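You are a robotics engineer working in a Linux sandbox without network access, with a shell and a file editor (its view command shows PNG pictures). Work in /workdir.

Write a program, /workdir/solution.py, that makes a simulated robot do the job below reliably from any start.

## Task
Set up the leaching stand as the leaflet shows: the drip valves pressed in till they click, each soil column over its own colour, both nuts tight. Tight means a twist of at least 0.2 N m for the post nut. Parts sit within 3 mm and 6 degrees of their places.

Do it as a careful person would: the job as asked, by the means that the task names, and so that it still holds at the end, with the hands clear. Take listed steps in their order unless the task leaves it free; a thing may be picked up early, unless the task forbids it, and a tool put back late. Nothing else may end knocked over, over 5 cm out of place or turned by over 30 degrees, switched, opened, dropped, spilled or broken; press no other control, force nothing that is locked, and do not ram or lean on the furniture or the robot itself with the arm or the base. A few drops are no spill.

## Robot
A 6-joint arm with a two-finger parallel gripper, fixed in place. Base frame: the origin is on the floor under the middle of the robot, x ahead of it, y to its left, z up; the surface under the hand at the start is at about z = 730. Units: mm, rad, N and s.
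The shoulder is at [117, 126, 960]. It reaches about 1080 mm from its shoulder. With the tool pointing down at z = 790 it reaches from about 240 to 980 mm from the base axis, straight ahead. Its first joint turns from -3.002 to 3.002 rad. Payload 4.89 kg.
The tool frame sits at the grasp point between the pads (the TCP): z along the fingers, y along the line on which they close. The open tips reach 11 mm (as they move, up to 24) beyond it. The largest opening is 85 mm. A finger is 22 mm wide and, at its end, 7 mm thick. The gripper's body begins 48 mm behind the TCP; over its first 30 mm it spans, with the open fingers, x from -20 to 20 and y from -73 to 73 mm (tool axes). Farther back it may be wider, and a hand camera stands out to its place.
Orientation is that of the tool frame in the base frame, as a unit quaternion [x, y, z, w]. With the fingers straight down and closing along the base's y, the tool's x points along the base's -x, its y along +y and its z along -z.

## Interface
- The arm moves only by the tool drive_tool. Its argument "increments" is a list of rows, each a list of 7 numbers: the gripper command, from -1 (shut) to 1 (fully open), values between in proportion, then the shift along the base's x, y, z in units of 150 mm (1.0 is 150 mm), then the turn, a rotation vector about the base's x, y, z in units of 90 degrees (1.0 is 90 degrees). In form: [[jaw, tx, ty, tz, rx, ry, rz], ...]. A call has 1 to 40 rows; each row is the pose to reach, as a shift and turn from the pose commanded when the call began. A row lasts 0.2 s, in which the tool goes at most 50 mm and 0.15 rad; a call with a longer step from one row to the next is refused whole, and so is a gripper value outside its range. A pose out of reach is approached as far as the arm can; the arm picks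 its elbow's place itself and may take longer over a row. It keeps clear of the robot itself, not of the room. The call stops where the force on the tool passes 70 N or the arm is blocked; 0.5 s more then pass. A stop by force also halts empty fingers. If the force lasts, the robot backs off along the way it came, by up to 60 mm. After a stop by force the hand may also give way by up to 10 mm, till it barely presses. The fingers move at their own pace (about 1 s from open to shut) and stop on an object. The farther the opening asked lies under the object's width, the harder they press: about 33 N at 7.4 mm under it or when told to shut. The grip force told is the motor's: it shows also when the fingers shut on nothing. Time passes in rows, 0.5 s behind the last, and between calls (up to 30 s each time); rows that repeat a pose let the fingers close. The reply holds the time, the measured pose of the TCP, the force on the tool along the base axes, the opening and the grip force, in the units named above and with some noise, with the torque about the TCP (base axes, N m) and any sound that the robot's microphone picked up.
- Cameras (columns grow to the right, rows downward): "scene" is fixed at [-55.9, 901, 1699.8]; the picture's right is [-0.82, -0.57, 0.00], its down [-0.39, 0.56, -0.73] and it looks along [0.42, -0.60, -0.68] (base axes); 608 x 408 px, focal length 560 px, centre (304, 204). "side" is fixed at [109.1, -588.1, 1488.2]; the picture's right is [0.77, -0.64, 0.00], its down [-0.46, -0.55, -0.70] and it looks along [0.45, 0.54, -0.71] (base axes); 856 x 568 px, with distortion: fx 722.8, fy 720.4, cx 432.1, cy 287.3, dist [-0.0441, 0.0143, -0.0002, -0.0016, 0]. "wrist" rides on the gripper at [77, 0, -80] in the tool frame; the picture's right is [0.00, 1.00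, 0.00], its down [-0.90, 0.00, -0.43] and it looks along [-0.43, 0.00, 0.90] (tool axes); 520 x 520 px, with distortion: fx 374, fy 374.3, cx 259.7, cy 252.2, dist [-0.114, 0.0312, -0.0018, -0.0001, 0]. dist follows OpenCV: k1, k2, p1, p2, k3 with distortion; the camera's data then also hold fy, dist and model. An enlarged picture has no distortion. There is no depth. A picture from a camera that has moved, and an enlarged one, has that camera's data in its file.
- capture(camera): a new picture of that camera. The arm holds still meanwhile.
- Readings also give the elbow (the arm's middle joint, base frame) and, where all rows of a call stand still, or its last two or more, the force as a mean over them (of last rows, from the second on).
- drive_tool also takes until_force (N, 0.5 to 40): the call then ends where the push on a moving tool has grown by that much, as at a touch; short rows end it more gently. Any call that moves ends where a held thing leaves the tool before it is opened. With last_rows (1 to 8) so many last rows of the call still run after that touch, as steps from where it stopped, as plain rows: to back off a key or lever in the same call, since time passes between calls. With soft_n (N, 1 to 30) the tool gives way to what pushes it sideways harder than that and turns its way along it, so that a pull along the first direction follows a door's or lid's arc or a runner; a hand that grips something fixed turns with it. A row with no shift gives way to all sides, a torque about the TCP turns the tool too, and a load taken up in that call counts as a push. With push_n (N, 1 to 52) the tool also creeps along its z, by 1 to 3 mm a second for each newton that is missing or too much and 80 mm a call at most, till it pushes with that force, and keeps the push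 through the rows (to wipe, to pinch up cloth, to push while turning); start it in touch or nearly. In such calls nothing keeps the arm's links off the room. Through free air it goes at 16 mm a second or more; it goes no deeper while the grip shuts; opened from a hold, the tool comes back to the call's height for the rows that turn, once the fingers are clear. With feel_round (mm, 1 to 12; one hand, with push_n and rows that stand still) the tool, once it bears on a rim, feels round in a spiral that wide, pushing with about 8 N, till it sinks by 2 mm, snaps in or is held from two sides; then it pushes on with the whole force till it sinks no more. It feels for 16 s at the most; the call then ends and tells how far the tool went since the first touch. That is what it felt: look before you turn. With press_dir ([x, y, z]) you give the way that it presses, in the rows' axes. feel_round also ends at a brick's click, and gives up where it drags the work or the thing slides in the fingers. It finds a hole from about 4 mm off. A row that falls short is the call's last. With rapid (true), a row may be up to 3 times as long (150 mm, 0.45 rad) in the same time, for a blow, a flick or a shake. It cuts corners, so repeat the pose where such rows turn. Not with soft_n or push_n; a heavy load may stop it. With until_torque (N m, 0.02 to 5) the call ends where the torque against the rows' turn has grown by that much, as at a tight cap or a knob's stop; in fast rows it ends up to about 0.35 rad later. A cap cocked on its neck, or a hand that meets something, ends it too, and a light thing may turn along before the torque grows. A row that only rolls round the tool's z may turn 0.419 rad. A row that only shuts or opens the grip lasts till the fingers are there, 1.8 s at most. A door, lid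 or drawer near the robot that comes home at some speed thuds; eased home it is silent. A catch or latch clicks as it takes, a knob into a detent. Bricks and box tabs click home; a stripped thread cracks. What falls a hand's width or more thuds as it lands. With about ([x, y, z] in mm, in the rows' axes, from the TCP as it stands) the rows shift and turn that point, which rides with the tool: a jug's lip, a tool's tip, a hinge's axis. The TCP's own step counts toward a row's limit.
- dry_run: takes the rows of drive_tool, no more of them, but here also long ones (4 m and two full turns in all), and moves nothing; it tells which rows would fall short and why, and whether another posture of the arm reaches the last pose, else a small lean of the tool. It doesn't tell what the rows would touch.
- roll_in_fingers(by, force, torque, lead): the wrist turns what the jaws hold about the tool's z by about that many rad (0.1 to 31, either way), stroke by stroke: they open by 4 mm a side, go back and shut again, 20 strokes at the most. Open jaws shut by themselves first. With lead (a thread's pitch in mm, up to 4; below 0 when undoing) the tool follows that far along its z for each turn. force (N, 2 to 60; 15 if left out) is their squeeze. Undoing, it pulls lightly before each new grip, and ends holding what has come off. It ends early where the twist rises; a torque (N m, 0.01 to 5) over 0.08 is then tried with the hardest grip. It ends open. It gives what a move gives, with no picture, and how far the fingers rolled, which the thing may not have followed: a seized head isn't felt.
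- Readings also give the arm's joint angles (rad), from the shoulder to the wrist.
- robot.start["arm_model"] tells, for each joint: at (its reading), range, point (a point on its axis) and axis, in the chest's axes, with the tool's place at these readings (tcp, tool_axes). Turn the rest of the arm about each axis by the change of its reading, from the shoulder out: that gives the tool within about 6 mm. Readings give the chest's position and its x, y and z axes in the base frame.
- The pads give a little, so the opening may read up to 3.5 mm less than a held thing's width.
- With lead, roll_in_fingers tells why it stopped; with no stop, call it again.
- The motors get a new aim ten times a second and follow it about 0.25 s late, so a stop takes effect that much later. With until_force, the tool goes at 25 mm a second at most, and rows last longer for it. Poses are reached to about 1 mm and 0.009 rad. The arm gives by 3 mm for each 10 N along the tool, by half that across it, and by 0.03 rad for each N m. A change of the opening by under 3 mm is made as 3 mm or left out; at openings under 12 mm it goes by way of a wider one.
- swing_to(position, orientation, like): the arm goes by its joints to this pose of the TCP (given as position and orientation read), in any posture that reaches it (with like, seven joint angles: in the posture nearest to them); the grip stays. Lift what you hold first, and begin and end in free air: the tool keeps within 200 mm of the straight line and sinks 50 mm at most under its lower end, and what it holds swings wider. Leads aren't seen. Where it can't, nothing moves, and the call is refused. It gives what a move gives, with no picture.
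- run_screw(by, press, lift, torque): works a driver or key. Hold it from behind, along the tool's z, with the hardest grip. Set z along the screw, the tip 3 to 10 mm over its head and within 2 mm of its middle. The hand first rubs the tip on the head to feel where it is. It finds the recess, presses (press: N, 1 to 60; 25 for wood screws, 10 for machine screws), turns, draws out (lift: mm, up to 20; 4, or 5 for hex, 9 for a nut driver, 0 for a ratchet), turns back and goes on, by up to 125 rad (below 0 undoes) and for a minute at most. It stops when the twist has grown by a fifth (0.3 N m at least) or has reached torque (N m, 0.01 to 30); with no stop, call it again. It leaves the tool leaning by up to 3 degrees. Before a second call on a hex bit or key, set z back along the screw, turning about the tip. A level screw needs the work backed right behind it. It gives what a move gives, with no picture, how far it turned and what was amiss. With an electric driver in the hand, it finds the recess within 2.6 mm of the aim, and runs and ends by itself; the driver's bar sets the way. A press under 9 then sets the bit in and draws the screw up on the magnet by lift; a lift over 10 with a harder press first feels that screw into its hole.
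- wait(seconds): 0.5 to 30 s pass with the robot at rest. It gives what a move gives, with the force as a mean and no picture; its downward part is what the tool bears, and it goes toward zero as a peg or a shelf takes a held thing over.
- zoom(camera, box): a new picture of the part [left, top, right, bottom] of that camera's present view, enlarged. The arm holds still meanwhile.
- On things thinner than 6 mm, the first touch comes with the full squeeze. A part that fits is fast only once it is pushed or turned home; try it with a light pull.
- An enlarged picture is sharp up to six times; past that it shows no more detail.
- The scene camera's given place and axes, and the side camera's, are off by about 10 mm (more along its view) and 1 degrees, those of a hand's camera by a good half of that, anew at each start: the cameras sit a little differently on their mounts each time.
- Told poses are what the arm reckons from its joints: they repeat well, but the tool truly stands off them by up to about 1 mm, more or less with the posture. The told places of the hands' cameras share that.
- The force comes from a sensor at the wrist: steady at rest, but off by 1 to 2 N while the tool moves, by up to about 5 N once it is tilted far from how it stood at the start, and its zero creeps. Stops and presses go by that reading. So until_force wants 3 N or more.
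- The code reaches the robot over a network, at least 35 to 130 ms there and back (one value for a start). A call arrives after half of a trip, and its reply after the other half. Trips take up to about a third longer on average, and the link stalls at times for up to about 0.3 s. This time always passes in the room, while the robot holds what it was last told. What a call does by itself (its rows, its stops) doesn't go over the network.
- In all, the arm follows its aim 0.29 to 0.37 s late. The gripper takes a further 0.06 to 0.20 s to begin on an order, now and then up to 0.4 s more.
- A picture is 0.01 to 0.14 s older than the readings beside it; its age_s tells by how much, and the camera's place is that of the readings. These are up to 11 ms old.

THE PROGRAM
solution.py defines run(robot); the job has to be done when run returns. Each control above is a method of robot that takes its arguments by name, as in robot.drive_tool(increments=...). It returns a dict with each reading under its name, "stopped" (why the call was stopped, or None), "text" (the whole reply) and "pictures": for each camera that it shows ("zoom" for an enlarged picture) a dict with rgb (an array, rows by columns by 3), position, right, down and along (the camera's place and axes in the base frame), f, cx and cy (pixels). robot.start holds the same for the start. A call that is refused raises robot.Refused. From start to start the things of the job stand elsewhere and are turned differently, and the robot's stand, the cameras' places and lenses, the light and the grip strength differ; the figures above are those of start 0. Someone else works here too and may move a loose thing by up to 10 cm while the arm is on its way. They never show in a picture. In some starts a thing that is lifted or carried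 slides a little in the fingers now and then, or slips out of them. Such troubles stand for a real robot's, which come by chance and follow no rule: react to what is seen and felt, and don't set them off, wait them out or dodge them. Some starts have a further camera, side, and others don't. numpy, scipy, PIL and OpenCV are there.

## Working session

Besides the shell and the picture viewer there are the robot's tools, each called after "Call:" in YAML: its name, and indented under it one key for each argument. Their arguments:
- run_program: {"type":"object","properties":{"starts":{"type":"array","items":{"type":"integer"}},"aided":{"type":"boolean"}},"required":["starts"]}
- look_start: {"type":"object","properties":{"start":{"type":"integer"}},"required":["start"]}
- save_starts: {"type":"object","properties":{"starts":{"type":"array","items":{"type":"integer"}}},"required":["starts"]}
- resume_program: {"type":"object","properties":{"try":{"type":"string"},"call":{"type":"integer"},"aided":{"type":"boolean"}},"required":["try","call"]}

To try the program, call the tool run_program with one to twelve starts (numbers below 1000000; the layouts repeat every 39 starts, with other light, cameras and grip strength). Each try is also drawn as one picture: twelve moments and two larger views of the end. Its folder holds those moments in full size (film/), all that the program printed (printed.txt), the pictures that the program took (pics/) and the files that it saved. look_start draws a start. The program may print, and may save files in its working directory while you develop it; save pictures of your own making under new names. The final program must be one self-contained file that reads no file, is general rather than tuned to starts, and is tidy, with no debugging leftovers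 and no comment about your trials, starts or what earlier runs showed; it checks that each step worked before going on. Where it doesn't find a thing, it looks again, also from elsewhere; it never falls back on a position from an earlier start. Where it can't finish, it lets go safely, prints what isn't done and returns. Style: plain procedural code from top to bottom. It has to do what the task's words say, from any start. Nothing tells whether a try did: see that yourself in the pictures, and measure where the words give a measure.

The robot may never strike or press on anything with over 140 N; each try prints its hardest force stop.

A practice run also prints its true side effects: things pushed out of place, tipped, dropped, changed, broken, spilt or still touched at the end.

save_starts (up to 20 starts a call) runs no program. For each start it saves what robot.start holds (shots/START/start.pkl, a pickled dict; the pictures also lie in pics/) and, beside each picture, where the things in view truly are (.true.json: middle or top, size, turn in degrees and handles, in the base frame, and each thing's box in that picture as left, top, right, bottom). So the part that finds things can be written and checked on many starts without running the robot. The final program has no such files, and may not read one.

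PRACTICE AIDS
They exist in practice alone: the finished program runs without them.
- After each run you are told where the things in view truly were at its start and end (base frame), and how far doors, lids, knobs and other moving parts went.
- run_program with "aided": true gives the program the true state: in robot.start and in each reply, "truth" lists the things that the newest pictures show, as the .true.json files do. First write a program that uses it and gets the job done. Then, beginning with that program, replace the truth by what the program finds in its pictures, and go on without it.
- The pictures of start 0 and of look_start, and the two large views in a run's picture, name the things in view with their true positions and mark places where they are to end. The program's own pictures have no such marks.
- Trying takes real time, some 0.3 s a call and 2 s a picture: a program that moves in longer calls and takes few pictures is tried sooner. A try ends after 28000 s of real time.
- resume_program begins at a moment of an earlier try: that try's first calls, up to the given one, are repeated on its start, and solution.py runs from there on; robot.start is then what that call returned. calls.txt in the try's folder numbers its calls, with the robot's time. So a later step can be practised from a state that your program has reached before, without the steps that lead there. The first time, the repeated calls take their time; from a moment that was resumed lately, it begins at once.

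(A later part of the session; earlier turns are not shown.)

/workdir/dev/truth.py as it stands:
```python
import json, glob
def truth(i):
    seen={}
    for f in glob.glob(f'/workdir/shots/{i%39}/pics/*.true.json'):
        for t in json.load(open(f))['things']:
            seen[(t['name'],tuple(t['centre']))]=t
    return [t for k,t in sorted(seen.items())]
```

```bash
cd /workdir && cat src/e_reach.py src/f_plan.py
```

```text
# ---------------------------------------------------------------- the arm, the hand and the room that they need

ARM_BASE = np.array([60.0, 0.0, 960.0])
UPPER_ARM, FOREARM, WRIST_ASIDE, WRIST_LINK, WRIST_CAP, HAND_LENGTH = 425.0, 392.0, 134.0, 100.0, 35.0, 242.0
JOINT_RANGES = np.array([(-2.0, 2.0), (-1.2, 1.8), (0.3, 2.72), (-0.9, 4.55), (0.35, 2.8), (-2.97, 2.97)])
CAMERA_PLACE = np.array([77.0, 0.0, -80.0])
CAMERA_AXES = np.array([[0, 1, 0], [-0.9027, 0, -0.4303], [-0.4303, 0, 0.9027]]).T
GROUND_CORNER, GROUND_SIZE = np.array([100, -800]), np.array([1200, 1600])
MARGINS = (1, 2, 4, 8, 16, 64)
ROOMY, WIDE, ARM_WIDE = 3, 4, 5


def posture(p, R):
    """For tool poses: the joint angles, their least margin to the ends of their ranges, and points along the arm."""
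    p, R = np.reshape(p, (-1, 3)), np.reshape(R, (-1, 3, 3))
    tool_x, tool_z = R[..., 0], R[..., 2]
    wrist = p - HAND_LENGTH * tool_z - ARM_BASE
    base = np.arctan2(wrist[:, 1], wrist[:, 0]) - np.arcsin(WRIST_ASIDE / np.maximum(length(wrist[:, :2]), 135))
    ahead = np.column_stack([np.cos(base), np.sin(base), 0 * base])
    aside = np.cross(Z, ahead)
    pitch = np.arctan2(-(tool_z * ahead).sum(1), -tool_z[:, 2])
    link = np.cos(pitch)[:, None] * ahead - np.outer(np.sin(pitch), Z)
    knuckle = wrist - WRIST_LINK * link
    out, up = (knuckle * ahead).sum(1), knuckle[:, 2]
    bend = np.arccos(((out ** 2 + up ** 2 - UPPER_ARM ** 2 - FOREARM ** 2) / (2 * UPPER_ARM * FOREARM)).clip(-1, 1))
    lift = np.arctan2(out, up) - np.arctan2(FOREARM * np.sin(bend), UPPER_ARM + FOREARM * np.cos(bend))
    swing = np.arccos((tool_z * aside).sum(1).clip(-1, 1))
    roll = np.arctan2((tool_x * np.cross(link, tool_z)).sum(1), -(tool_x * link).sum(1))
    joints = np.column_stack([base, lift, bend, lift + bend - pitch, swing, roll])
    margin = np.minimum(joints - JOINT_RANGES[:, 0], JOINT_RANGES[:, 1] - joints).min(1)
    elbow = UPPER_ARM * (np.sin(lift)[:, None] * ahead + np.outer(np.cos(lift), Z))
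    chain = [elbow, knuckle - WRIST_ASIDE * aside, knuckle, wrist]
    points = [a + share * (b - a) for a, b in zip(chain, chain[1:]) for share in (0.5, 0.75, 1.0)]
    return joints, margin, np.stack(points + [knuckle - WRIST_CAP * link], 1) + ARM_BASE


def tool_poses(joints):
    """The tool's places and axes for rows of joint angles."""
    base, lift, bend, wrist, swing, roll = joints.T[..., None]
    ahead = np.cos(base) * X + np.sin(base) * Y
    aside = np.cross(Z, ahead)
    link = np.cos(lift + bend - wrist) * ahead - np.sin(lift + bend - wrist) * Z
    tool_z = np.cos(swing) * aside + np.sin(swing) * np.cross(aside, link)
    tool_x = np.sin(roll) * np.cross(link, tool_z) - np.cos(roll) * link
    p = ARM_BASE + WRIST_ASIDE * aside + WRIST_LINK * link + HAND_LENGTH * tool_z
    for size, angle in ((UPPER_ARM, lift), (FOREARM, lift + bend)):
        p = p + size * (np.sin(angle) * ahead + np.cos(angle) * Z)
    return p, np.stack([tool_x, np.cross(tool_z, tool_x), tool_z], -1)


def tool_tilt(R):
    return np.arccos((-R[..., 2, 2]).clip(-1, 1))


def strain(p, R, headroom):
    """A cost of tool poses for leaning and for nearing the arm's limits, there and so far above."""
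    margin = np.minimum(posture(p, R)[1], posture(p + headroom * Z, R)[1])
    cost = (tool_tilt(R) / (45 * DEG)) ** 2 + np.maximum(0.25 - margin, 0) * 4
    return np.where(margin > 0.06, cost, np.inf)


def tip_reach(width):
    """How far the fingertips reach beyond the grasp point at this opening."""
    return np.sqrt(57.5 ** 2 - (width / 2 - 5.7) ** 2) - 33


def finger_boxes(width):
    """The pads, their backs, the knuckles and the links at this opening, in the tool's axes."""
    half, tip = width / 2, tip_reach(width)
    boxes = [(11, half, half + 7.5, tip - 38, tip), (8, half + 7, half + 13.5, tip - 42, tip - 6),
             (14.5, half + 2, half + 30, tip - 60, tip - 41), (19.5, 0, 55 + half / 3, -105, min(tip - 58, -44))]
    return np.reshape([(-x, x, *sorted((side * y0, side * y1)), z0, z1)
                       for x, y0, y1, z0, z1 in boxes for side in (-1, 1)], (-1, 3, 2))


@lru_cache(None)
def hand_points(opening, shut):
    """Points all over the hand and the room that its pads sweep as they shut to the given width.
    The fourth column is the first of the margins that suits a point's spacing."""
    boxes = finger_boxes(opening)
    boxes[:2, 2, 1] = tip_reach(shut)
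    boxes[0, 1, 1], boxes[1, 1, 0] = -shut / 2, shut / 2
    fine = np.vstack([lattice(box, step) for box, step in zip(boxes, (5.5, 5.5, 7.5, 7.5))])
    body = [(-32, 32, -40, 40, -105, -78), (-55, -28, -24, 24, -125, -82), (69, 97, -14, 14, -109, -79),
            (40, 70, -12, 12, -126, -98)]
    coarse = np.vstack([lattice(box, 15) for box in [*boxes[4:], *np.reshape(body, (-1, 3, 2))]]
                       + [circle(0, 0, 39 if z > -170 else 45, z, 15)[0] for z in range(-220, -100, 15)])
    return np.vstack([np.insert(fine, 3, 0, 1), np.insert(coarse, 3, ROOMY, 1)])


@lru_cache(80)
def tops_of(kind, place, axes):
    """The cells of the ground under a thing, and the height of its top over each."""
    thing = thing_at(kind, place, np.reshape(axes, (3, 3)))
    corners = to_world(thing, skin(kind))[:, :2] - GROUND_CORNER
    low, high = np.clip([corners.min(0) - 2, corners.max(0) + 3], 0, GROUND_SIZE).astype(int)
    cells = np.mgrid[low[0]:high[0], low[1]:high[1]].reshape(2, -1)
    starts = to_local(thing, np.insert(cells.T + GROUND_CORNER, 2, 0, 1))
    enter, leave = crossings(thing["shape"], starts, thing["R"][2:], 0)
    return tuple(cells), np.where(enter < leave, leave, 0).max(1)


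def relief(things, floor=TABLE):
    """Maps of the height of what is highest over each mm of the table, widened by each of the margins."""
    maps = np.full((len(MARGINS), *GROUND_SIZE), floor, np.float32)
    for thing in things:
        cells, tops = tops_of(thing["kind"], tuple(thing["p"]), tuple(thing["R"].flat))
        maps[-1][cells] = np.maximum(maps[-1][cells], tops)
    for level, more in enumerate(np.diff([0, *MARGINS])):
        form = cv2.MORPH_RECT if level == ARM_WIDE else cv2.MORPH_ELLIPSE
        maps[level] = cv2.dilate(maps[level - 1], cv2.getStructuringElement(form, (2 * more + 1, 2 * more + 1)))
    return maps


def height_over(maps, level, points):
    cells = (points[..., :2] - (GROUND_CORNER - 0.5)).astype(int).clip(0, GROUND_SIZE - 1)
    return points[..., 2] - maps[level, cells[..., 0], cells[..., 1]]


def air_under(p, R, hand, maps, level):
    """For tool poses: how far the hand could sink before it meets the map of the given margin, or the arm its map."""
    points = hand[:, :3] @ R.transpose(0, 2, 1) + p[:, None]
    gaps = height_over(maps, np.maximum(level, hand[:, 3].astype(int)), points) - hand[:, 3]
    return np.minimum(gaps.min(1), height_over(maps, ARM_WIDE, posture(p, R)[2]).min(1) - MARGINS[ARM_WIDE])


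def crowding(p, R, hand, maps):
    """A cost of tool poses for coming near things, there or on the way straight down to them,
    and for things that hide the fingertips from the camera."""
    costs, free, tips = np.full(len(p), np.inf), np.arange(len(p)), hand[hand[:, 2] > 5]
    for points, level, cost in ((tips, 0, np.inf), (hand, 0, 4), (hand, 1, 2), (hand, 2, 0.6), (hand, 3, 0)):
        free = free[air_under(p[free], R[free], points, maps, level) > 1.0]
        costs[free] = cost
    sight = np.linspace(20 * Z, CAMERA_PLACE, 10)[3:-1] @ R.transpose(0, 2, 1) + p[:, None]
    return costs + 0.8 * (height_over(maps, ROOMY, sight).min(1) < 0)


# ---------------------------------------------------------------- plans for grasping, releasing and pushing

# For round parts: the radius and the span along the axis of what the pads take, and how far down the pads may reach.
GRIPS = {"vial": (15, 2, 55, (17, 23, 29, 35, 41)), "valve": (10, 16, 32, (8, 10.5, 13, 16.5, 20, 24)),
         "nut": (13.4, 5, 15, (-3, 0, 3)), "column": (12, 8, 83, (20, 35, 48, 54, 60, 66)),
         "cup": (18, 10, 40, (5, 11, 17, 23))}
# The height of each part's origin on the stand, and the heights over that at which it enters and at which it is let go.
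SEATS = {"vial": (9, 13, 0), "valve bar": (VALVE_SHOULDER, 83, 0), "valve": (68, 16, 8.5),
         "guide bar": (GUIDE_SHOULDER, 20, 0), "nut": (145, 10, 5.5), "column": (102, 43, 0), "cup": (175, 10, 0)}
HOSTS = {"vial": "stand", "valve bar": "stand", "valve": "valve bar", "guide bar": "valve bar", "nut": "guide bar",
         "column": "guide bar", "cup": "column"}
STROKE, STEEPEST = 24.0, 64 * DEG


def seat_of(stand, kind, x, raised=0.0):
    return dict(thing_at(kind, to_world(stand, (x, 0, SEATS[kind][0] + raised)), stand["R"]), station=x, cost=0.0)


def grip_width(kind):
    return 2 * GRIPS[kind][0] if kind in GRIPS else np.ptp(SHAPES[kind]["boxes"][0, 1])


def turns_of(thing):
    """The axes in which a part looks as it does now."""
    return np.array([thing["R"] @ spin(angle * DEG * Z) for angle in range(0, 360, 10 if is_round(thing) else 180)])


@lru_cache(None)
def holds(kind):
    """Ways to hold a part: the tool's places and axes in the part's axes, and a cost for how insecure each is."""
    tip = tip_reach(grip_width(kind))
    if kind not in GRIPS:
        ways = [((x, 0, tip + low), DOWN, abs(x) / 20 + max(low, 0) / 3)
                for x in (0, -15, 15, -30, 30, -55, 55) for low in (-2.5, 0, 2, 4)]
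        return [np.array(column) for column in zip(*ways)]
    radius, bottom, top, lows = GRIPS[kind]
    pad = np.array([(x, 0, z) for x in (-11, 11) for z in (tip - 38, tip)])
    line = np.outer(np.arange(bottom + 0.25, top, 0.5), Z)
    palm = lattice([(-20, 20), (0, 0), (-60, -41)], 4)
    ways = []
    for slant, low in product(np.arange(-165, 181, 15) * DEG, lows):
        R = spin(slant * Y) @ DOWN
        corners = pad @ R.T
        forward = 1 if R[0, 2] > 0 else -1
        centred = 11 * abs(np.cos(slant)) + 13 * abs(np.sin(slant))
        for beyond in sorted({min(centred, limit) for limit in (radius - 5, radius - 2.8, centred)}):
            along = low - corners[:, 2].min() if abs(slant) < 110 * DEG else top + bottom - low - corners[:, 2].max()
            p = np.array([forward * (beyond - (forward * corners[:, 0]).max()), 0, along])
            touch = (line - p) @ R
            contact = 0.5 * np.sum((np.abs(touch[:, 0]) < 11) & (touch[:, 2] < tip) & (touch[:, 2] > tip - 38))
            share = contact / min(top - bottom, 26)
            if share > 0.45 and distance_to(thing_at(kind, 0 * Z), p + palm @ R.T).min() > 0:
                ways.append((p, R, 3 * max(1 - share, 0) + 0.25 * max(9 - beyond, 0) + 0.002 * (top - low)))
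    return [np.array(column) for column in zip(*ways)]


def staleness(part, p, R):
    """A cost of tool poses for being like those in which the hand already failed at this part."""
    unlike = [length(p - place) / 15 + length((R - axes).reshape(-1, 9)) for place, axes in part.get("failed", ())]
    return sum(3 * np.maximum(1 - distance, 0) for distance in unlike)


def grasps(part, maps):
    """Free grasps of a part, roughly from the best on: each with its cost, hold, tool pose and opening."""
    width = grip_width(part["kind"])
    places, axes, insecurity = holds(part["kind"])
    turns = turns_of(dict(part, R=axes_along(part["R"][:, 2])) if is_round(part) else part)
    hold, turn, play = np.reshape(np.meshgrid(range(len(places)), range(len(turns)), (18, 11, 7)), (3, -1))
    p, R = part["p"] + (turns[turn] @ places[hold, :, None])[..., 0], turns[turn] @ axes[hold]
    askew = np.abs(R[:, 2, 1])
    prior = strain(p, R, 120) + staleness(part, p, R) + insecurity[hold] + 40 / play ** 2 + 12 * askew ** 2
    prior[(tool_tilt(R) > STEEPEST) | (askew * 2 * width > play)] = np.inf
    order = np.argsort(prior)[:np.isfinite(prior).sum()]
    for first in range(0, len(order), 120):
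        batch, found = order[first:first + 120], []
        for opening in width + np.unique(play):
            some = batch[width + play[batch] == opening]
            costs = prior[some] + crowding(p[some], R[some], hand_points(opening, width), maps)
            found += [{"cost": cost, "bound": prior[batch[0]], "hold": hold[k], "p": p[k], "R": R[k], "opening": opening}
                      for k, cost in zip(some, costs) if cost < np.inf]
        yield from sorted(found, key=lambda grasp: grasp["cost"])


def best_release(place, axes, goals, maps):
    """The best tool pose that brings a part to one of the goals, given the tool's place and axes in the part's axes."""
    width = grip_width(goals[0]["kind"])
    turns = np.array([turns_of(goal) for goal in goals])
    owner = np.repeat(range(len(goals)), turns.shape[1])
    p = np.array([goal["p"] for goal in goals])[owner] + np.vstack(turns @ place)
    R = np.vstack(turns @ axes)
    prior = strain(p, R, 110) + np.array([goal["cost"] for goal in goals])[owner]
    batch = np.flatnonzero(np.isfinite(prior) & (tool_tilt(R) < STEEPEST + 3 * DEG) & (np.abs(R[:, 2, 1]) < 0.1))
    best = {"cost": np.inf}
    for play in (14, 7) if len(batch) else ():
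        costs = prior[batch] + 15 / play ** 2 + crowding(p[batch], R[batch], hand_points(width + play, width), maps)
        if costs.min() < best["cost"]:
            k = batch[costs.argmin()]
            best = {"cost": costs.min(), "p": p[k], "R": R[k], "opening": width + play, "goal": goals[owner[k]]}
    return best


def plan_move(part, goals, maps):
    """The best grasp of a part together with its release at one of the goals, and their cost."""
    places, axes, _ = holds(part["kind"])
    best, releases = {"cost": np.inf}, {}
    for grasp in grasps(part, maps) if goals else ():
        if grasp["bound"] + 0.15 > best["cost"]:
            break
        hold = grasp["hold"]
        if grasp["cost"] + 0.15 < best["cost"]:
            if hold not in releases:
                releases[hold] = best_release(places[hold], axes[hold], goals, maps)
            if grasp["cost"] + releases[hold]["cost"] < best["cost"]:
                best = {"cost": grasp["cost"] + releases[hold]["cost"], "grasp": grasp, "release": releases[hold]}
    return best


def open_ground(maps, places, reach):
    """For places on level ground: how far, up to the reach, nothing stands higher round them."""
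    radii = np.arange(8.0, reach, 8)
    clear = [(height_over(maps, ROOMY, places[:, None] + circle(0, 0, r, MAT + 1, 12)[0]) > 0).all(1) for r in radii]
    return 8.0 * np.cumprod(clear, axis=0).sum(0)


def resting_places(kind, mats, maps):
    """Poses on free patches of the mats, or of the table between them, in which a part is easily taken up again."""
    corners = np.vstack([to_world(mat, lattice(mat["shape"]["boxes"][0], 400)) for mat in mats])
    spots = lattice([*zip(corners.min(0)[:2] + 60, corners.max(0)[:2] - 45), (0, 0)], 15)
    floors = -height_over(maps, 0, spots[:, None] + lattice([(-40, 40), (-40, 40), (0, 0)], 8))
    spots[:, 2] = floors.max(1)
    spots = spots[(np.ptp(floors, axis=1) < 1) & (spots[:, 2] < TABLE + MAT + 1)]
    costs = (150 - open_ground(maps, spots, 150)) / 40 + np.abs(length(spots[:, :2]) - 660) / 120
    goals = []
    for _ in range(min(3, len(spots))):
        spot, cost = spots[costs.argmin()], costs.min()
        costs[length(spots - spot) < 70] += 9
        if kind in ("vial", "cup", "nut"):
            goals.append(dict(thing_at(kind, spot), cost=cost))
        for turn in np.arange(-150, 181, 30) * DEG if kind in GRIPS else ():
            axis = spin(turn * Z) @ unit(-spot * (1, 1, 0))
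            place = spot + GRIPS[kind][0] * Z - axis * height_of(kind) / 2
            goals.append(dict(thing_at(kind, place, axes_along(axis)), cost=cost + 3 + 0.4 * turn ** 2))
    return goals


def plan_push(part, things):
    """A level stroke of one finger, edge first, that pushes a hemmed-in part toward open ground."""
    best, maps, near = {"cost": np.inf}, relief(things), neighbours(things, part, 90)
    body = to_world(part, skin(part["kind"])) - middle(part)
    start = np.r_[middle(part)[:2], lowest(part)]
    lane, finger, facing, rise = np.reshape(np.meshgrid(np.arange(-12, 12.1, 1.5), (-1, 1), (-1, 1), (3, 8)), (4, -1))
    for way in circle(0, 0, 1, 0, np.pi / 24)[0]:
        gaps = [standoff(dict(part, p=part["p"] + gone * way + 4 * Z), near) for gone in (0, 4, 8, 16, STROKE, 32)]
        scrape = min(gaps[0], 0) - min(gaps[1:])
        if scrape > 0.5:
            continue
        aside = np.cross(Z, way)
        rear = np.where(np.abs(body @ aside - lane[:, None]) < 10, body @ way, 0).min(1)
        R = np.array([np.column_stack([sign * way, -sign * aside, -Z]) for sign in facing])
        prior = scrape / 2 - open_ground(maps, start[None] + STROKE * way, 48)[0] / 8 + (lane / 9) ** 2 + rise / 5
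        for opening in (14, 41, 70):
            p = start + np.column_stack([rear - 15, lane + finger * (opening / 2 + 4), rise + tip_reach(opening)]) \
                @ [way, aside, Z]
            costs, worst = prior + strain(p, R, 120) + staleness(part, p, R), np.zeros(len(p))
            for gone in np.linspace(0, STROKE + 4, 5):
                free = np.flatnonzero(costs + worst < best["cost"])
                crowded = crowding(p[free] + gone * way, R[free], hand_points(opening, opening), maps)
                worst[free] = np.maximum(worst[free], crowded)
            k = (costs + worst).argmin()
            if costs[k] + worst[k] < best["cost"]:
                best = {"cost": costs[k] + worst[k], "p": p[k], "R": R[k], "opening": opening, "way": way}
    return best
```

```bash
cd /workdir && cat dev/dbg.py dev/mk.sh dev/ed.py dev/tr.sh dev/rv.py dev/par.sh dev/t13.py dev/t18.py dev/t7.py
```

```text
# ---- development trace
import time as _t, pickle as _pk, traceback as _tb
np.set_printoptions(precision=1,suppress=True,linewidth=200)
_D={'n':0,'t':0,'truth':None,'depth':0,'last':None,'views':0}
_log=open('trace.txt','w')
def _P(*a): print('%4d %5.0f'%(_D['n'],_D['t']),'  '*_D['depth'],*a,file=_log,flush=True)
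def _s(x):
    if isinstance(x,dict) and 'kind' in x: return '<%s %s ax%s m%.2f s%.2f%s>'%(x['kind'],middle(x),np.round(x['R'][:,2]*100).astype(int),x.get('merit',0),x.get('support',0),_tr(x))
    if isinstance(x,dict) and 'robot' in x: return ''
    if isinstance(x,dict) and 'opening' in x: return '{c%.1f p%s tilt%d o%d}'%(x['cost'],x['p'],tool_tilt(x['R'])/DEG,x['opening'])
    if isinstance(x,(list,dict)): return '[%d]'%len(x)
    if isinstance(x,(float,np.floating)): return '%.1f'%x
    return str(x)
def _tr(x):
    T=_D['truth']
    if not T: return ''
    T=T['things'] if isinstance(T,dict) else T
    c=[np.array(t['centre'])-middle(x) for t in T if t['name'].endswith(x['kind']) and 'centre' in t]
    if not c or x['kind'] not in KIT: return ''
    d=min(c,key=length)
    return ' T%s'%d if length(d)<30 else ' T-'
_note=note
def note(rig,reply):
    _note(rig,reply); _D['rig']=rig
    if reply is not rig['robot'].start: _D['n']+=1
    _D['t']=reply['t']; _D['truth']=reply.get('truth') or _D['truth']
    extra=[l for l in reply['text'].split('\n') if l and not l.startswith(('chest','elbow','joint','orientation','t:','position','contact_force','ft_torque','width','grasp_force','mean force','truth','stops so far','hardest press'))]
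    extra=[('stop' if 'as much as was asked' in l else l[:170]) for l in extra if 'pics/' not in l]
    if extra and not reply['pictures']: _P('   .',rig['p'],'F',rig['force'],'w',rig['width'],' | '.join(extra))
    return reply
def _wrap(name,pre=False):
    f=globals()[name]
    def g(*a,**k):
        if pre: _P(name,*[_s(x) for x in a]); _D['depth']+=1
        try: r=f(*a,**k)
        finally: _D['depth']-=pre
        if not pre or r is not None: _P(name,*([] if pre else [_s(x) for x in a]),'->',_s(r))
        return r
    globals()[name]=g
for _n in ('fit_one','pick','put_down','insert','push','shift_aside','make_room','press_valve','tighten_nut','finish_seat','survey','search_near','relocate_stand'): _wrap(_n,True)
_confirm=confirm
def confirm(rig,part,views):
    r=_confirm(rig,part,views)
    if len(views)==2 or not r: _P('confirm',_s(r) if r else 'LOST '+_s(part))
    return r
_lower=lower
def lower(rig,p,force):
    r=_lower(rig,p,force)
    if r>2.5: _P('lower short %.1f'%r,p)
    return r
_settle=settle
def settle(rig,p,R):
    r=_settle(rig,p,R)
    if not r: _P('SETTLE FAILED',p,rig['p'])
    return r
_las=look_at_seat
def look_at_seat(rig,kind,x):
    r=_las(rig,kind,x); _P('seat',kind,x,*((r['p']-seat_of(rig['stand'],kind,x)['p'],'tilt %.1f s%.2f'%(tilt_of(r['R'])/DEG,r['support']),_tr(r)) if r else ('EMPTY',))); return r
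def _strip(o):
    if isinstance(o,dict): return {k:_strip(v) for k,v in o.items() if k not in('robot','tones','unexplained','uncovered') and not(k=='shape' and o['kind']!='fingers')}
    if isinstance(o,list): return [_strip(v) for v in o]
    return o
_look=look
def look(rig,target,half):
    v=_look(rig,target,half); d=_strip(v); d['rgb']=cv2.imencode('.png',v['rgb'])[1] if _SAVE else None
    _pk.dump(dict(view=d,rig=_strip(rig),truth=_D['truth']),open('v%04d.pkl'%_D['n'],'wb')); return v
_travel=travel
def travel(rig,p,R):
    r=_travel(rig,p,R)
    if not r: _P('TRAVEL FAILED',rig['p'],p,tool_tilt(R)/DEG)
    return r
_fit=fit
def fit(thing,views,*a,**k):
    r=_fit(thing,views,*a,**k); who=_tb.extract_stack(limit=2)[0].name
    if who in('insert','relocate_stand') or who=='still_there' and (r['support']<.35 or length(middle(r)-middle(thing))>1.5) or who=='follow_mats' and length(r['p']-thing['p'])>2: _P(' fit',thing['kind'],'d',middle(r)-middle(thing),'rot',spin_of(r['R']@thing['R'].T)/DEG,'s%.2f'%r['support'])
    return r
_lal=look_at_load
def look_at_load(rig):
    h=rig['held']; r=_lal(rig); g=rig['held']; T=_tr(carried(rig))
    _P('load d',middle(g)-middle(h),'rot %.1f'%(spin_of(g['R']@h['R'].T)[1]/DEG),'s%.2f'%g['support'],T); return r
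_stock=take_stock
def take_stock(rig,views,least):
    t0=_t.time(); _D['depth']+=1; old=[middle(x) for x in rig['loose']]; _stock(rig,views,least)
    for x in rig['loose']:
        if all(length(middle(x)-o)>3 for o in old): _P('new',_s(x))
    _P('missing',missing(rig),'cpu %d'%(_t.time()-t0)); _D['depth']-=1
_ms=measure_stand
def measure_stand(rig):
    _ms(rig); _P('stand',rig['stand']['p'],spin_of(rig['stand']['R'])/DEG,'s%.2f'%rig['stand']['support'],'err',rig['error'][:3],rig['error'][3:]*1000,rig['white'])
_f1=fit_one
def fit_one(rig,kind,places):
    _pk.dump(_strip(rig),open('rig%04d.pkl'%_D['n'],'wb'))
    if kind==_STOP: raise RuntimeError('dev stop')
    return _f1(rig,kind,places)
_run=run
def run(robot):
    t0=_t.time(); z=robot.zoom
    def zoom(**k):
        r=z(**k); _D['n']+=1; _D['truth']=r.get('truth'); return r
    robot.zoom=zoom
    try: _run(robot)
    except Exception: _P(_tb.format_exc()); print(_tb.format_exc()[-600:])
    print('calls',_D['n'],'sim',_D['t'],'real',int(_t.time()-t0),'cpu',int(_t.process_time()))
_SAVE=True; _STOP=None
#!/bin/bash
# mk.sh [extra python line]: solution.py with the development trace
cd /workdir; cat src/*.py dev/dbg.py > solution.py; echo "$1" >> solution.py; python -c "
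import os;os.chdir('/tmp');exec(open('/workdir/solution.py').read())"
def sub(f,a,b,n=1):
    s=open(f).read(); assert s.count(a)>=1,(f,a); open(f,'w').write(s.replace(a,b) if n==0 else s.replace(a,b,n))
def cut(f,a,b,new):
    s=open(f).read(); i=s.index(a); j=s.index(b,i) if b else len(s); open(f,'w').write(s[:i]+new+s[j:])
#!/bin/bash
# tr.sh run_start from to [grep -v pattern]: compact trace
awk -v a=$2 -v b=$3 '$1>=a && $1<=b' /workdir/runs/$1/trace.txt | grep -v -E "w [0-9.]+ stops so far: [0-9]+, the hardest at [0-9]+ N$" | sed -E "s/stops so far: [0-9]+, the hardest at [0-9]+ N//" | grep -v -E "${4:-XXXX}" | sed -E 's/^ *([0-9]+) +[0-9]+/\1/; s/confirm +<[^>]*(T->|>) \[[0-9]+\]/confirm/; s/(pick|make_room|shift_aside) +<([a-z ]+)\[[^>]*(T->|>)/\1 \2/; s/ +/ /g; s/\[ /[/g; s/ \]/]/g; s/-?0\.([] ])/0\1/g; s/([[ -])0\./\1./g; s/ T->/>/'
from lib import *
def unstrip(o):
    if isinstance(o,dict):
        d={k:unstrip(v) if k!='shape' else v for k,v in o.items()}
        if d.get('kind') in SHAPES: d['shape']=SHAPES[d['kind']]
        return d
    if isinstance(o,list): return [unstrip(v) for v in o]
    return o
def RV(run,a,b=None):
    "views of a run between two call numbers, each with rig and truth"
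    out=[]
    for f in sorted(glob.glob(f'/workdir/runs/{run}/v*.pkl')):
        n=int(os.path.basename(f)[1:-4])
        if a<=n<=(b or a):
            d=unstrip(pickle.load(open(f,'rb'))); v=d['view']; A=v['told_axes']
            w=make_view(dict(rgb=cv2.imdecode(v['rgb'],1),f=v['f'],cx=v['centre'][0],cy=v['centre'][1],position=v['told_eye'],right=A[:,0],down=A[:,1],along=A[:,2]),d['rig']['error'])
            out.append(dict(w,veils=v['veils'],white=v['white'],rig=d['rig'],truth=d['truth'],n=n))
    return out
def show(views,cols=4,s=0.6,marks=True):
    ims=[]
    for v in views:
        r=v['rig']; T=around(r)+([carried(r)] if r['held'] else []) if marks else []
        im=overlay(v,T,s,T); cv2.putText(im,str(v['n']),(3,15),0,.5,(0,255,255)); ims.append(im)
    tile(ims,min(cols,len(ims)))
if __name__=='__main__':
    V=[]
    for a in sys.argv[1:]:
        if 'start' in a: run=a
        else: V+=RV(run,*map(int,a.split('-')))
    show(V,int(os.environ.get('C',4)),float(os.environ.get('S',.6)),os.environ.get('M','1')=='1')
def RG(run,n):
    "the last saved state of a run at or before call n"
    f=[f for f in sorted(glob.glob(f'/workdir/runs/{run}/rig*.pkl')) if int(os.path.basename(f)[3:-4])<=n][-1]
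    return unstrip(pickle.load(open(f,'rb')))
export OMP_NUM_THREADS=1 OPENBLAS_NUM_THREADS=1; (python $1 $(seq 0 12) > /tmp/a.txt 2>&1 &  python $1 $(seq 13 25) > /tmp/b.txt 2>&1; wait); cat /tmp/a.txt /tmp/b.txt | sed 's/\([ \/]\)0\./\1./g'
from t11 import *
ORDER=(('vial',STATIONS),('valve bar',(0,)),('valve',STATIONS),('guide bar',(0,)),('nut',POSTS),('column',STATIONS),('cup',STATIONS))
for s in map(int,sys.argv[1:]):
    W=K(s); st=W[0]; msg='%d:'%s; t00=time.time(); mats=[t for t in W if 'mat' in t['kind']]
    for kind,xs in ORDER:
        xs=list(xs); parts=sorted([t for t in W if t['kind']==kind],key=lambda t:t['R'][2,2]); fails=0
        while parts:
            t=parts.pop(0); others=[o for o in W if o is not t]; maps=relief(others)
            X_=[STATIONS[COLOURS.index(t['colour'])]] if kind=='column' else xs
            t0=time.time(); pl=plan_move(t,[seat_of(st,kind,x,SEATS[kind][2]) for x in X_],maps)
            if pl['cost']>99 and fails<len(parts): parts.append(t); fails+=1; continue
            fails=0
            if pl['cost']>99:
                r=plan_move(t,resting_places(kind,mats,maps),maps); x=X_[0]
                if r['cost']<99: how='relay%.1f/%.1f'%(r['grasp']['cost'],r['release']['cost'])
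                else:
                    q=plan_push(t,others); q0=plan_push(t,W[:4]); how="push%.1f(%.1f)"%(q["cost"],q0["cost"])
                    if next(grasps(t,relief(W[:4])),None): how+=' BLOCKER'
                msg+=' [%s %s %s %ds]'%(kind,middle(t).astype(int),how,time.time()-t0)
            else:
                g,r=pl['grasp'],pl['release']; x=r['goal']['station']
                if g['cost']+r['cost']>6.5: msg+=' (%s %.1f/%d %.1f/%d)'%(kind,g['cost'],tool_tilt(g['R'])/DEG,r['cost'],tool_tilt(r['R'])/DEG)
            if x in xs: xs.remove(x)
            W=others+[seat_of(st,kind,x)]
    print(msg,int(time.time()-t00),flush=True)
from rv import *
for run,n in (('018_start1',295),('018_start20',345),('018_start102',330)):
    rig=RG(run,n); part=[t for t in rig['loose'] if t['kind']=='vial'][0]; maps=relief(around(rig,part))
    xs=[x for x in STATIONS if ('vial',x) not in rig['filled']]; print(run,xs,middle(part),part['R'][:,2])
    P,A,I=holds('vial'); sl=np.round(np.arctan2(-A[:,0,2],-A[:,2,2])/DEG)
    G={}
    for g in grasps(part,maps): G[sl[g['hold']]]=min(G.get(sl[g['hold']],99),round(g['cost'],1))
    Rl={}
    for h in range(len(P)):
        if abs(sl[h])<70: Rl[sl[h]]=min(Rl.get(sl[h],99),round(best_release(P[h],A[h],seats_for(rig,part,xs),maps)['cost'],1))
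    print({int(k):float(v) for k,v in sorted(G.items())}); print({int(k):float(v) for k,v in Rl.items()})
from t6 import *
for s in map(int,sys.argv[1:]):
    st,err,V,F,C=load(s); known=fixed(s,st,V)[:4]; msg='%d fx %.2f %d |'%(s,min(t['merit'] for t in known[1:]),spin_of(known[3]['R'])[2]/DEG)
    t0=time.time(); A=find_parts(V,known,KIT)
    for k in KIT:
        a=[t for t in A if t['kind']==k]
        msg+=' %.2f'%min([t['merit'] for t in a]+[1])
        if len(a)<KIT[k]: msg+=' SHORT'+k
        if k in('column','cup','vial'): msg+=''.join(' BAD(%s %s %d)'%(k,middle(t).astype(int),tilt_of(t['R'])/DEG) for t in a if not istrue(t,s))
    print(msg,int(time.time()-t0),len({t.get('colour') for t in A})-1,flush=True)
    pickle.dump([{k:v for k,v in t.items() if k!='shape'} for t in known+A],open(f'/workdir/data/known{s}.pkl','wb'))
```

```bash
cd /workdir/dev && cat lib.py t11.py t6.py && python t18.py
```

```text
import glob,pickle,sys,time,os
sys.path.insert(0,'/workdir/dev')
from truth import truth
exec(compile(''.join(open(f).read() for f in sorted(glob.glob('/workdir/src/*.py'))),'/workdir/dev/all.py','exec'))
open('/workdir/dev/all.py','w').write(''.join(open(f).read() for f in sorted(glob.glob('/workdir/src/*.py'))))
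np.set_printoptions(precision=2,suppress=True,linewidth=170)
def overlay(view,things,s=1,others=(),g=0.7,crop=None,size=480):
    im=(255*(view['rgb'][:,:,::-1]/255.)**g).astype(np.uint8)
    o=np.zeros(2)
    if crop is not None:
        c,d=project(view,crop[0]); h=crop[1]*view['f']/d; s=size/(2*h); o=c-h
        im=cv2.warpAffine(im,np.array([[s,0,-o[0]*s],[0,s,-o[1]*s]]),(size,size),flags=cv2.INTER_CUBIC)
    else:
        im=cv2.warpAffine(im,np.array([[s,0,0],[0,s,0.]]),(int(im.shape[1]*s),int(im.shape[0]*s)),flags=cv2.INTER_CUBIC)
    for t in things:
        P,_=outline(t,view['eye'],[x for x in others if x is not t]+view['veils'])
        for u in (project(view,P)[0]-o)*s:
            if abs(u).max()<5000: cv2.circle(im,(int(u[0]*16),int(u[1]*16)),12,(255,0,255),-1,cv2.LINE_AA,4)
    return im
def tile(ims,cols,out='/workdir/pics/m.png'):
    ims=list(ims)
    while len(ims)%cols: ims.append(ims[0]*0)
    cv2.imwrite(out,np.vstack([np.hstack(ims[i:i+cols]) for i in range(0,len(ims),cols)]))
def gradient_on(thing,shape,views,others=()):
    t=dict(thing,shape=shape); tot=[]
    for v in views:
        P,T=outline(t,v['eye'],[dict(thing,veil=-1.0)]+list(others))
        if len(P)<3: continue
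        u,d=project(v,P); a=unit(project(v,P+T)[0]-u); n=a[:,::-1]*(1,-1); k=in_picture(v,u)
        if k.sum()<3: continue
        g=length(sample(v['tones'],(u+.6*n)[k])-sample(v['tones'],(u-.6*n)[k]))
        tot+=list(np.sqrt(g))
    return np.mean(tot) if tot else 0
def peaks1(f,xs,n=3):
    y=np.array([f(x) for x in xs]); i=[k for k in range(1,len(xs)-1) if y[k]>y[k-1] and y[k]>=y[k+1]]
    return [(round(float(xs[k]),2),round(float(y[k]),2)) for k in sorted(i,key=lambda k:-y[k])[:n]]
def peaks2(f,xs,ys,n=4):
    M=np.array([[f(x,y) for y in ys] for x in xs],np.float32); D=cv2.dilate(M,np.ones((3,3)))
    return [(round(float(xs[i]),2),round(float(ys[j]),2),round(float(M[i,j]),2)) for i,j in sorted(zip(*np.nonzero(M>=D)),key=lambda k:-M[k])[:n]]
def load(s):
    A=pickle.load(open(f'/workdir/data/v{s}.pkl','rb'))
    p,R,err=pickle.load(open('/workdir/dev/cal.pkl','rb'))[s]
    out=(thing_at('stand',p,R),err)+tuple([make_view(v,err) for v in A if v['name']==n] for n in ('survey','find','cal'))
    P=to_world(out[0],[(x,28,22) for x in STATIONS]); w=np.median(np.vstack([sample(v['tones'],project(v,P)[0]) for v in out[4]]),0)
    for v in out[2]+out[3]+out[4]: v['white']=w
    return out
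from t6 import *
def K(s): return [dict(t,shape=SHAPES[t['kind']]) for t in pickle.load(open(f'/workdir/data/known{s}.pkl','rb'))]
if __name__=='__main__':
  for s,k,c,a in ((21,'column',(968,-185,772),Z),(18,'vial',(494,127,744),(-.95,-.3,0)),(17,'vial',(411,228,744),(-1,0,0))):
    st,err,V,F,C=load(s); known=[t for t in K(s) if length(middle(t)-c)>50]
    t=thing_at(k,c-unit(np.array(a))*height_of(k)/2,axes_along(a)); V=[explain(v,known) for v in V]
    j=judge(t,V,known); print(len(showing(V,t)),j['merit'],j['support'],coverage(j,V),standoff(j,known),ground_seen(V,750),V[0]['centre'])
    print([(int(g['score']),middle(g).astype(int)) for g in guess_round(k,V,[plan_of(v) for v in V],known,6)])
  import cProfile,pstats
  st,err,V,F,C=load(2); known=K(2)[:4]
  cProfile.run('find_parts(V,known,KIT)','/tmp/prof'); pstats.Stats('/tmp/prof').sort_stats('tottime').print_stats(12)
from lib import *
def fixed(s,st,V):
    f=f'/workdir/data/fixed{s}.pkl'
    if os.path.exists(f): return [dict(thing_at(k,p,R),merit=m) for k,p,R,m in pickle.load(open(f,'rb'))]
    P=[explain(v,[st]) for v in V]; known=[st]; st['merit']=1
    for k,z in (('leaflet',731),('holder mat',730),('rail mat',730),('valve bar',745),('guide bar',745)):
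        g=[x for x in guess_flat(k,P,z,8 if 'mat' in k else 3) if not('mat' in k and any('mat' in o['kind'] and length(o['p']-x['p'])<200 for o in known))]
        known+=accept(g,V,known,{k:1},0.2)
    pickle.dump([(t['kind'],t['p'],t['R'],t['merit']) for t in known],open(f,'wb'))
    return known
def istrue(t,s):
    for x in truth(s):
        if x['name'].split()[-1]==t['kind'] and length(middle(t)-x['centre'])<4 and abs(tilt_of(t['R'])/DEG-x['tilt'])<12:
            if x['tilt']<10: return True
            return t['R'][:2,2]@[np.sin(x['yaw']*DEG),-np.cos(x['yaw']*DEG)]>0 or 'flip?'
    return False
if __name__=='__main__':
  for s in map(int,sys.argv[1:]):
    st,err,V,F,C=load(s); known=fixed(s,st,V); print(s,[(t['kind'],round(float(t['merit']),2),int(spin_of(t['R'])[2]/DEG)) for t in known[1:]])
    for kinds in (('column','valve','cup'),('nut','vial')):
        t0=time.time(); V=[explain(v,known) for v in V]; plans=[plan_of(v) for v in V]; print('plans',round(time.time()-t0,1)); G=[]
        for k in kinds:
            t0=time.time(); g=guess_round(k,V,plans,known,KIT[k]*4); t1=time.time(); J=[judge(x,V,known) for x in g]; G+=g
            print(k,round(t1-t0,1),round(time.time()-t1,1),' '.join('%d/%.2f%s'%(x['score']/100,x['merit'],{True:'*',False:'','flip?':'~'}[istrue(x,s)]) for x in J))
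        known+=accept(G,V,known,KIT,0.2)
018_start1 [82.5] [ 653.54 -107.11  744.85] [-0.99  0.16  0.  ]
{-90: 1.3, -75: 1.2, 75: 0.6, 90: 0.6, 105: 0.6}
{-60: 2.5, -45: 1.1, -30: 0.5, -15: 0.2, 0: 0.1, 15: 0.2, 30: 0.5, 45: 1.1, 60: 1.9}
018_start20 [-27.5, 82.5] [658.4   21.42 744.37] [-1.   -0.04  0.  ]
{-90: 1.4, -75: 1.3, 75: 0.6, 90: 0.6, 105: 0.6, 120: 0.7}
{-60: 2.1, -45: 1.1, -30: 0.5, -15: 0.2, 0: 0.1, 15: 0.2, 30: 0.5, 45: 1.1, 60: 1.9}
018_start102 [-82.5] [622.59 184.62 744.62] [-0.96 -0.29  0.  ]
{-75: 2.5, 75: 0.6, 90: 0.6, 105: 0.6, 120: 0.7}
{-60: 2.5, -45: 1.1, -30: 0.5, -15: 0.2, 0: 0.1, 15: 0.2, 30: 0.5, 45: 1.1, 60: 1.9}
```

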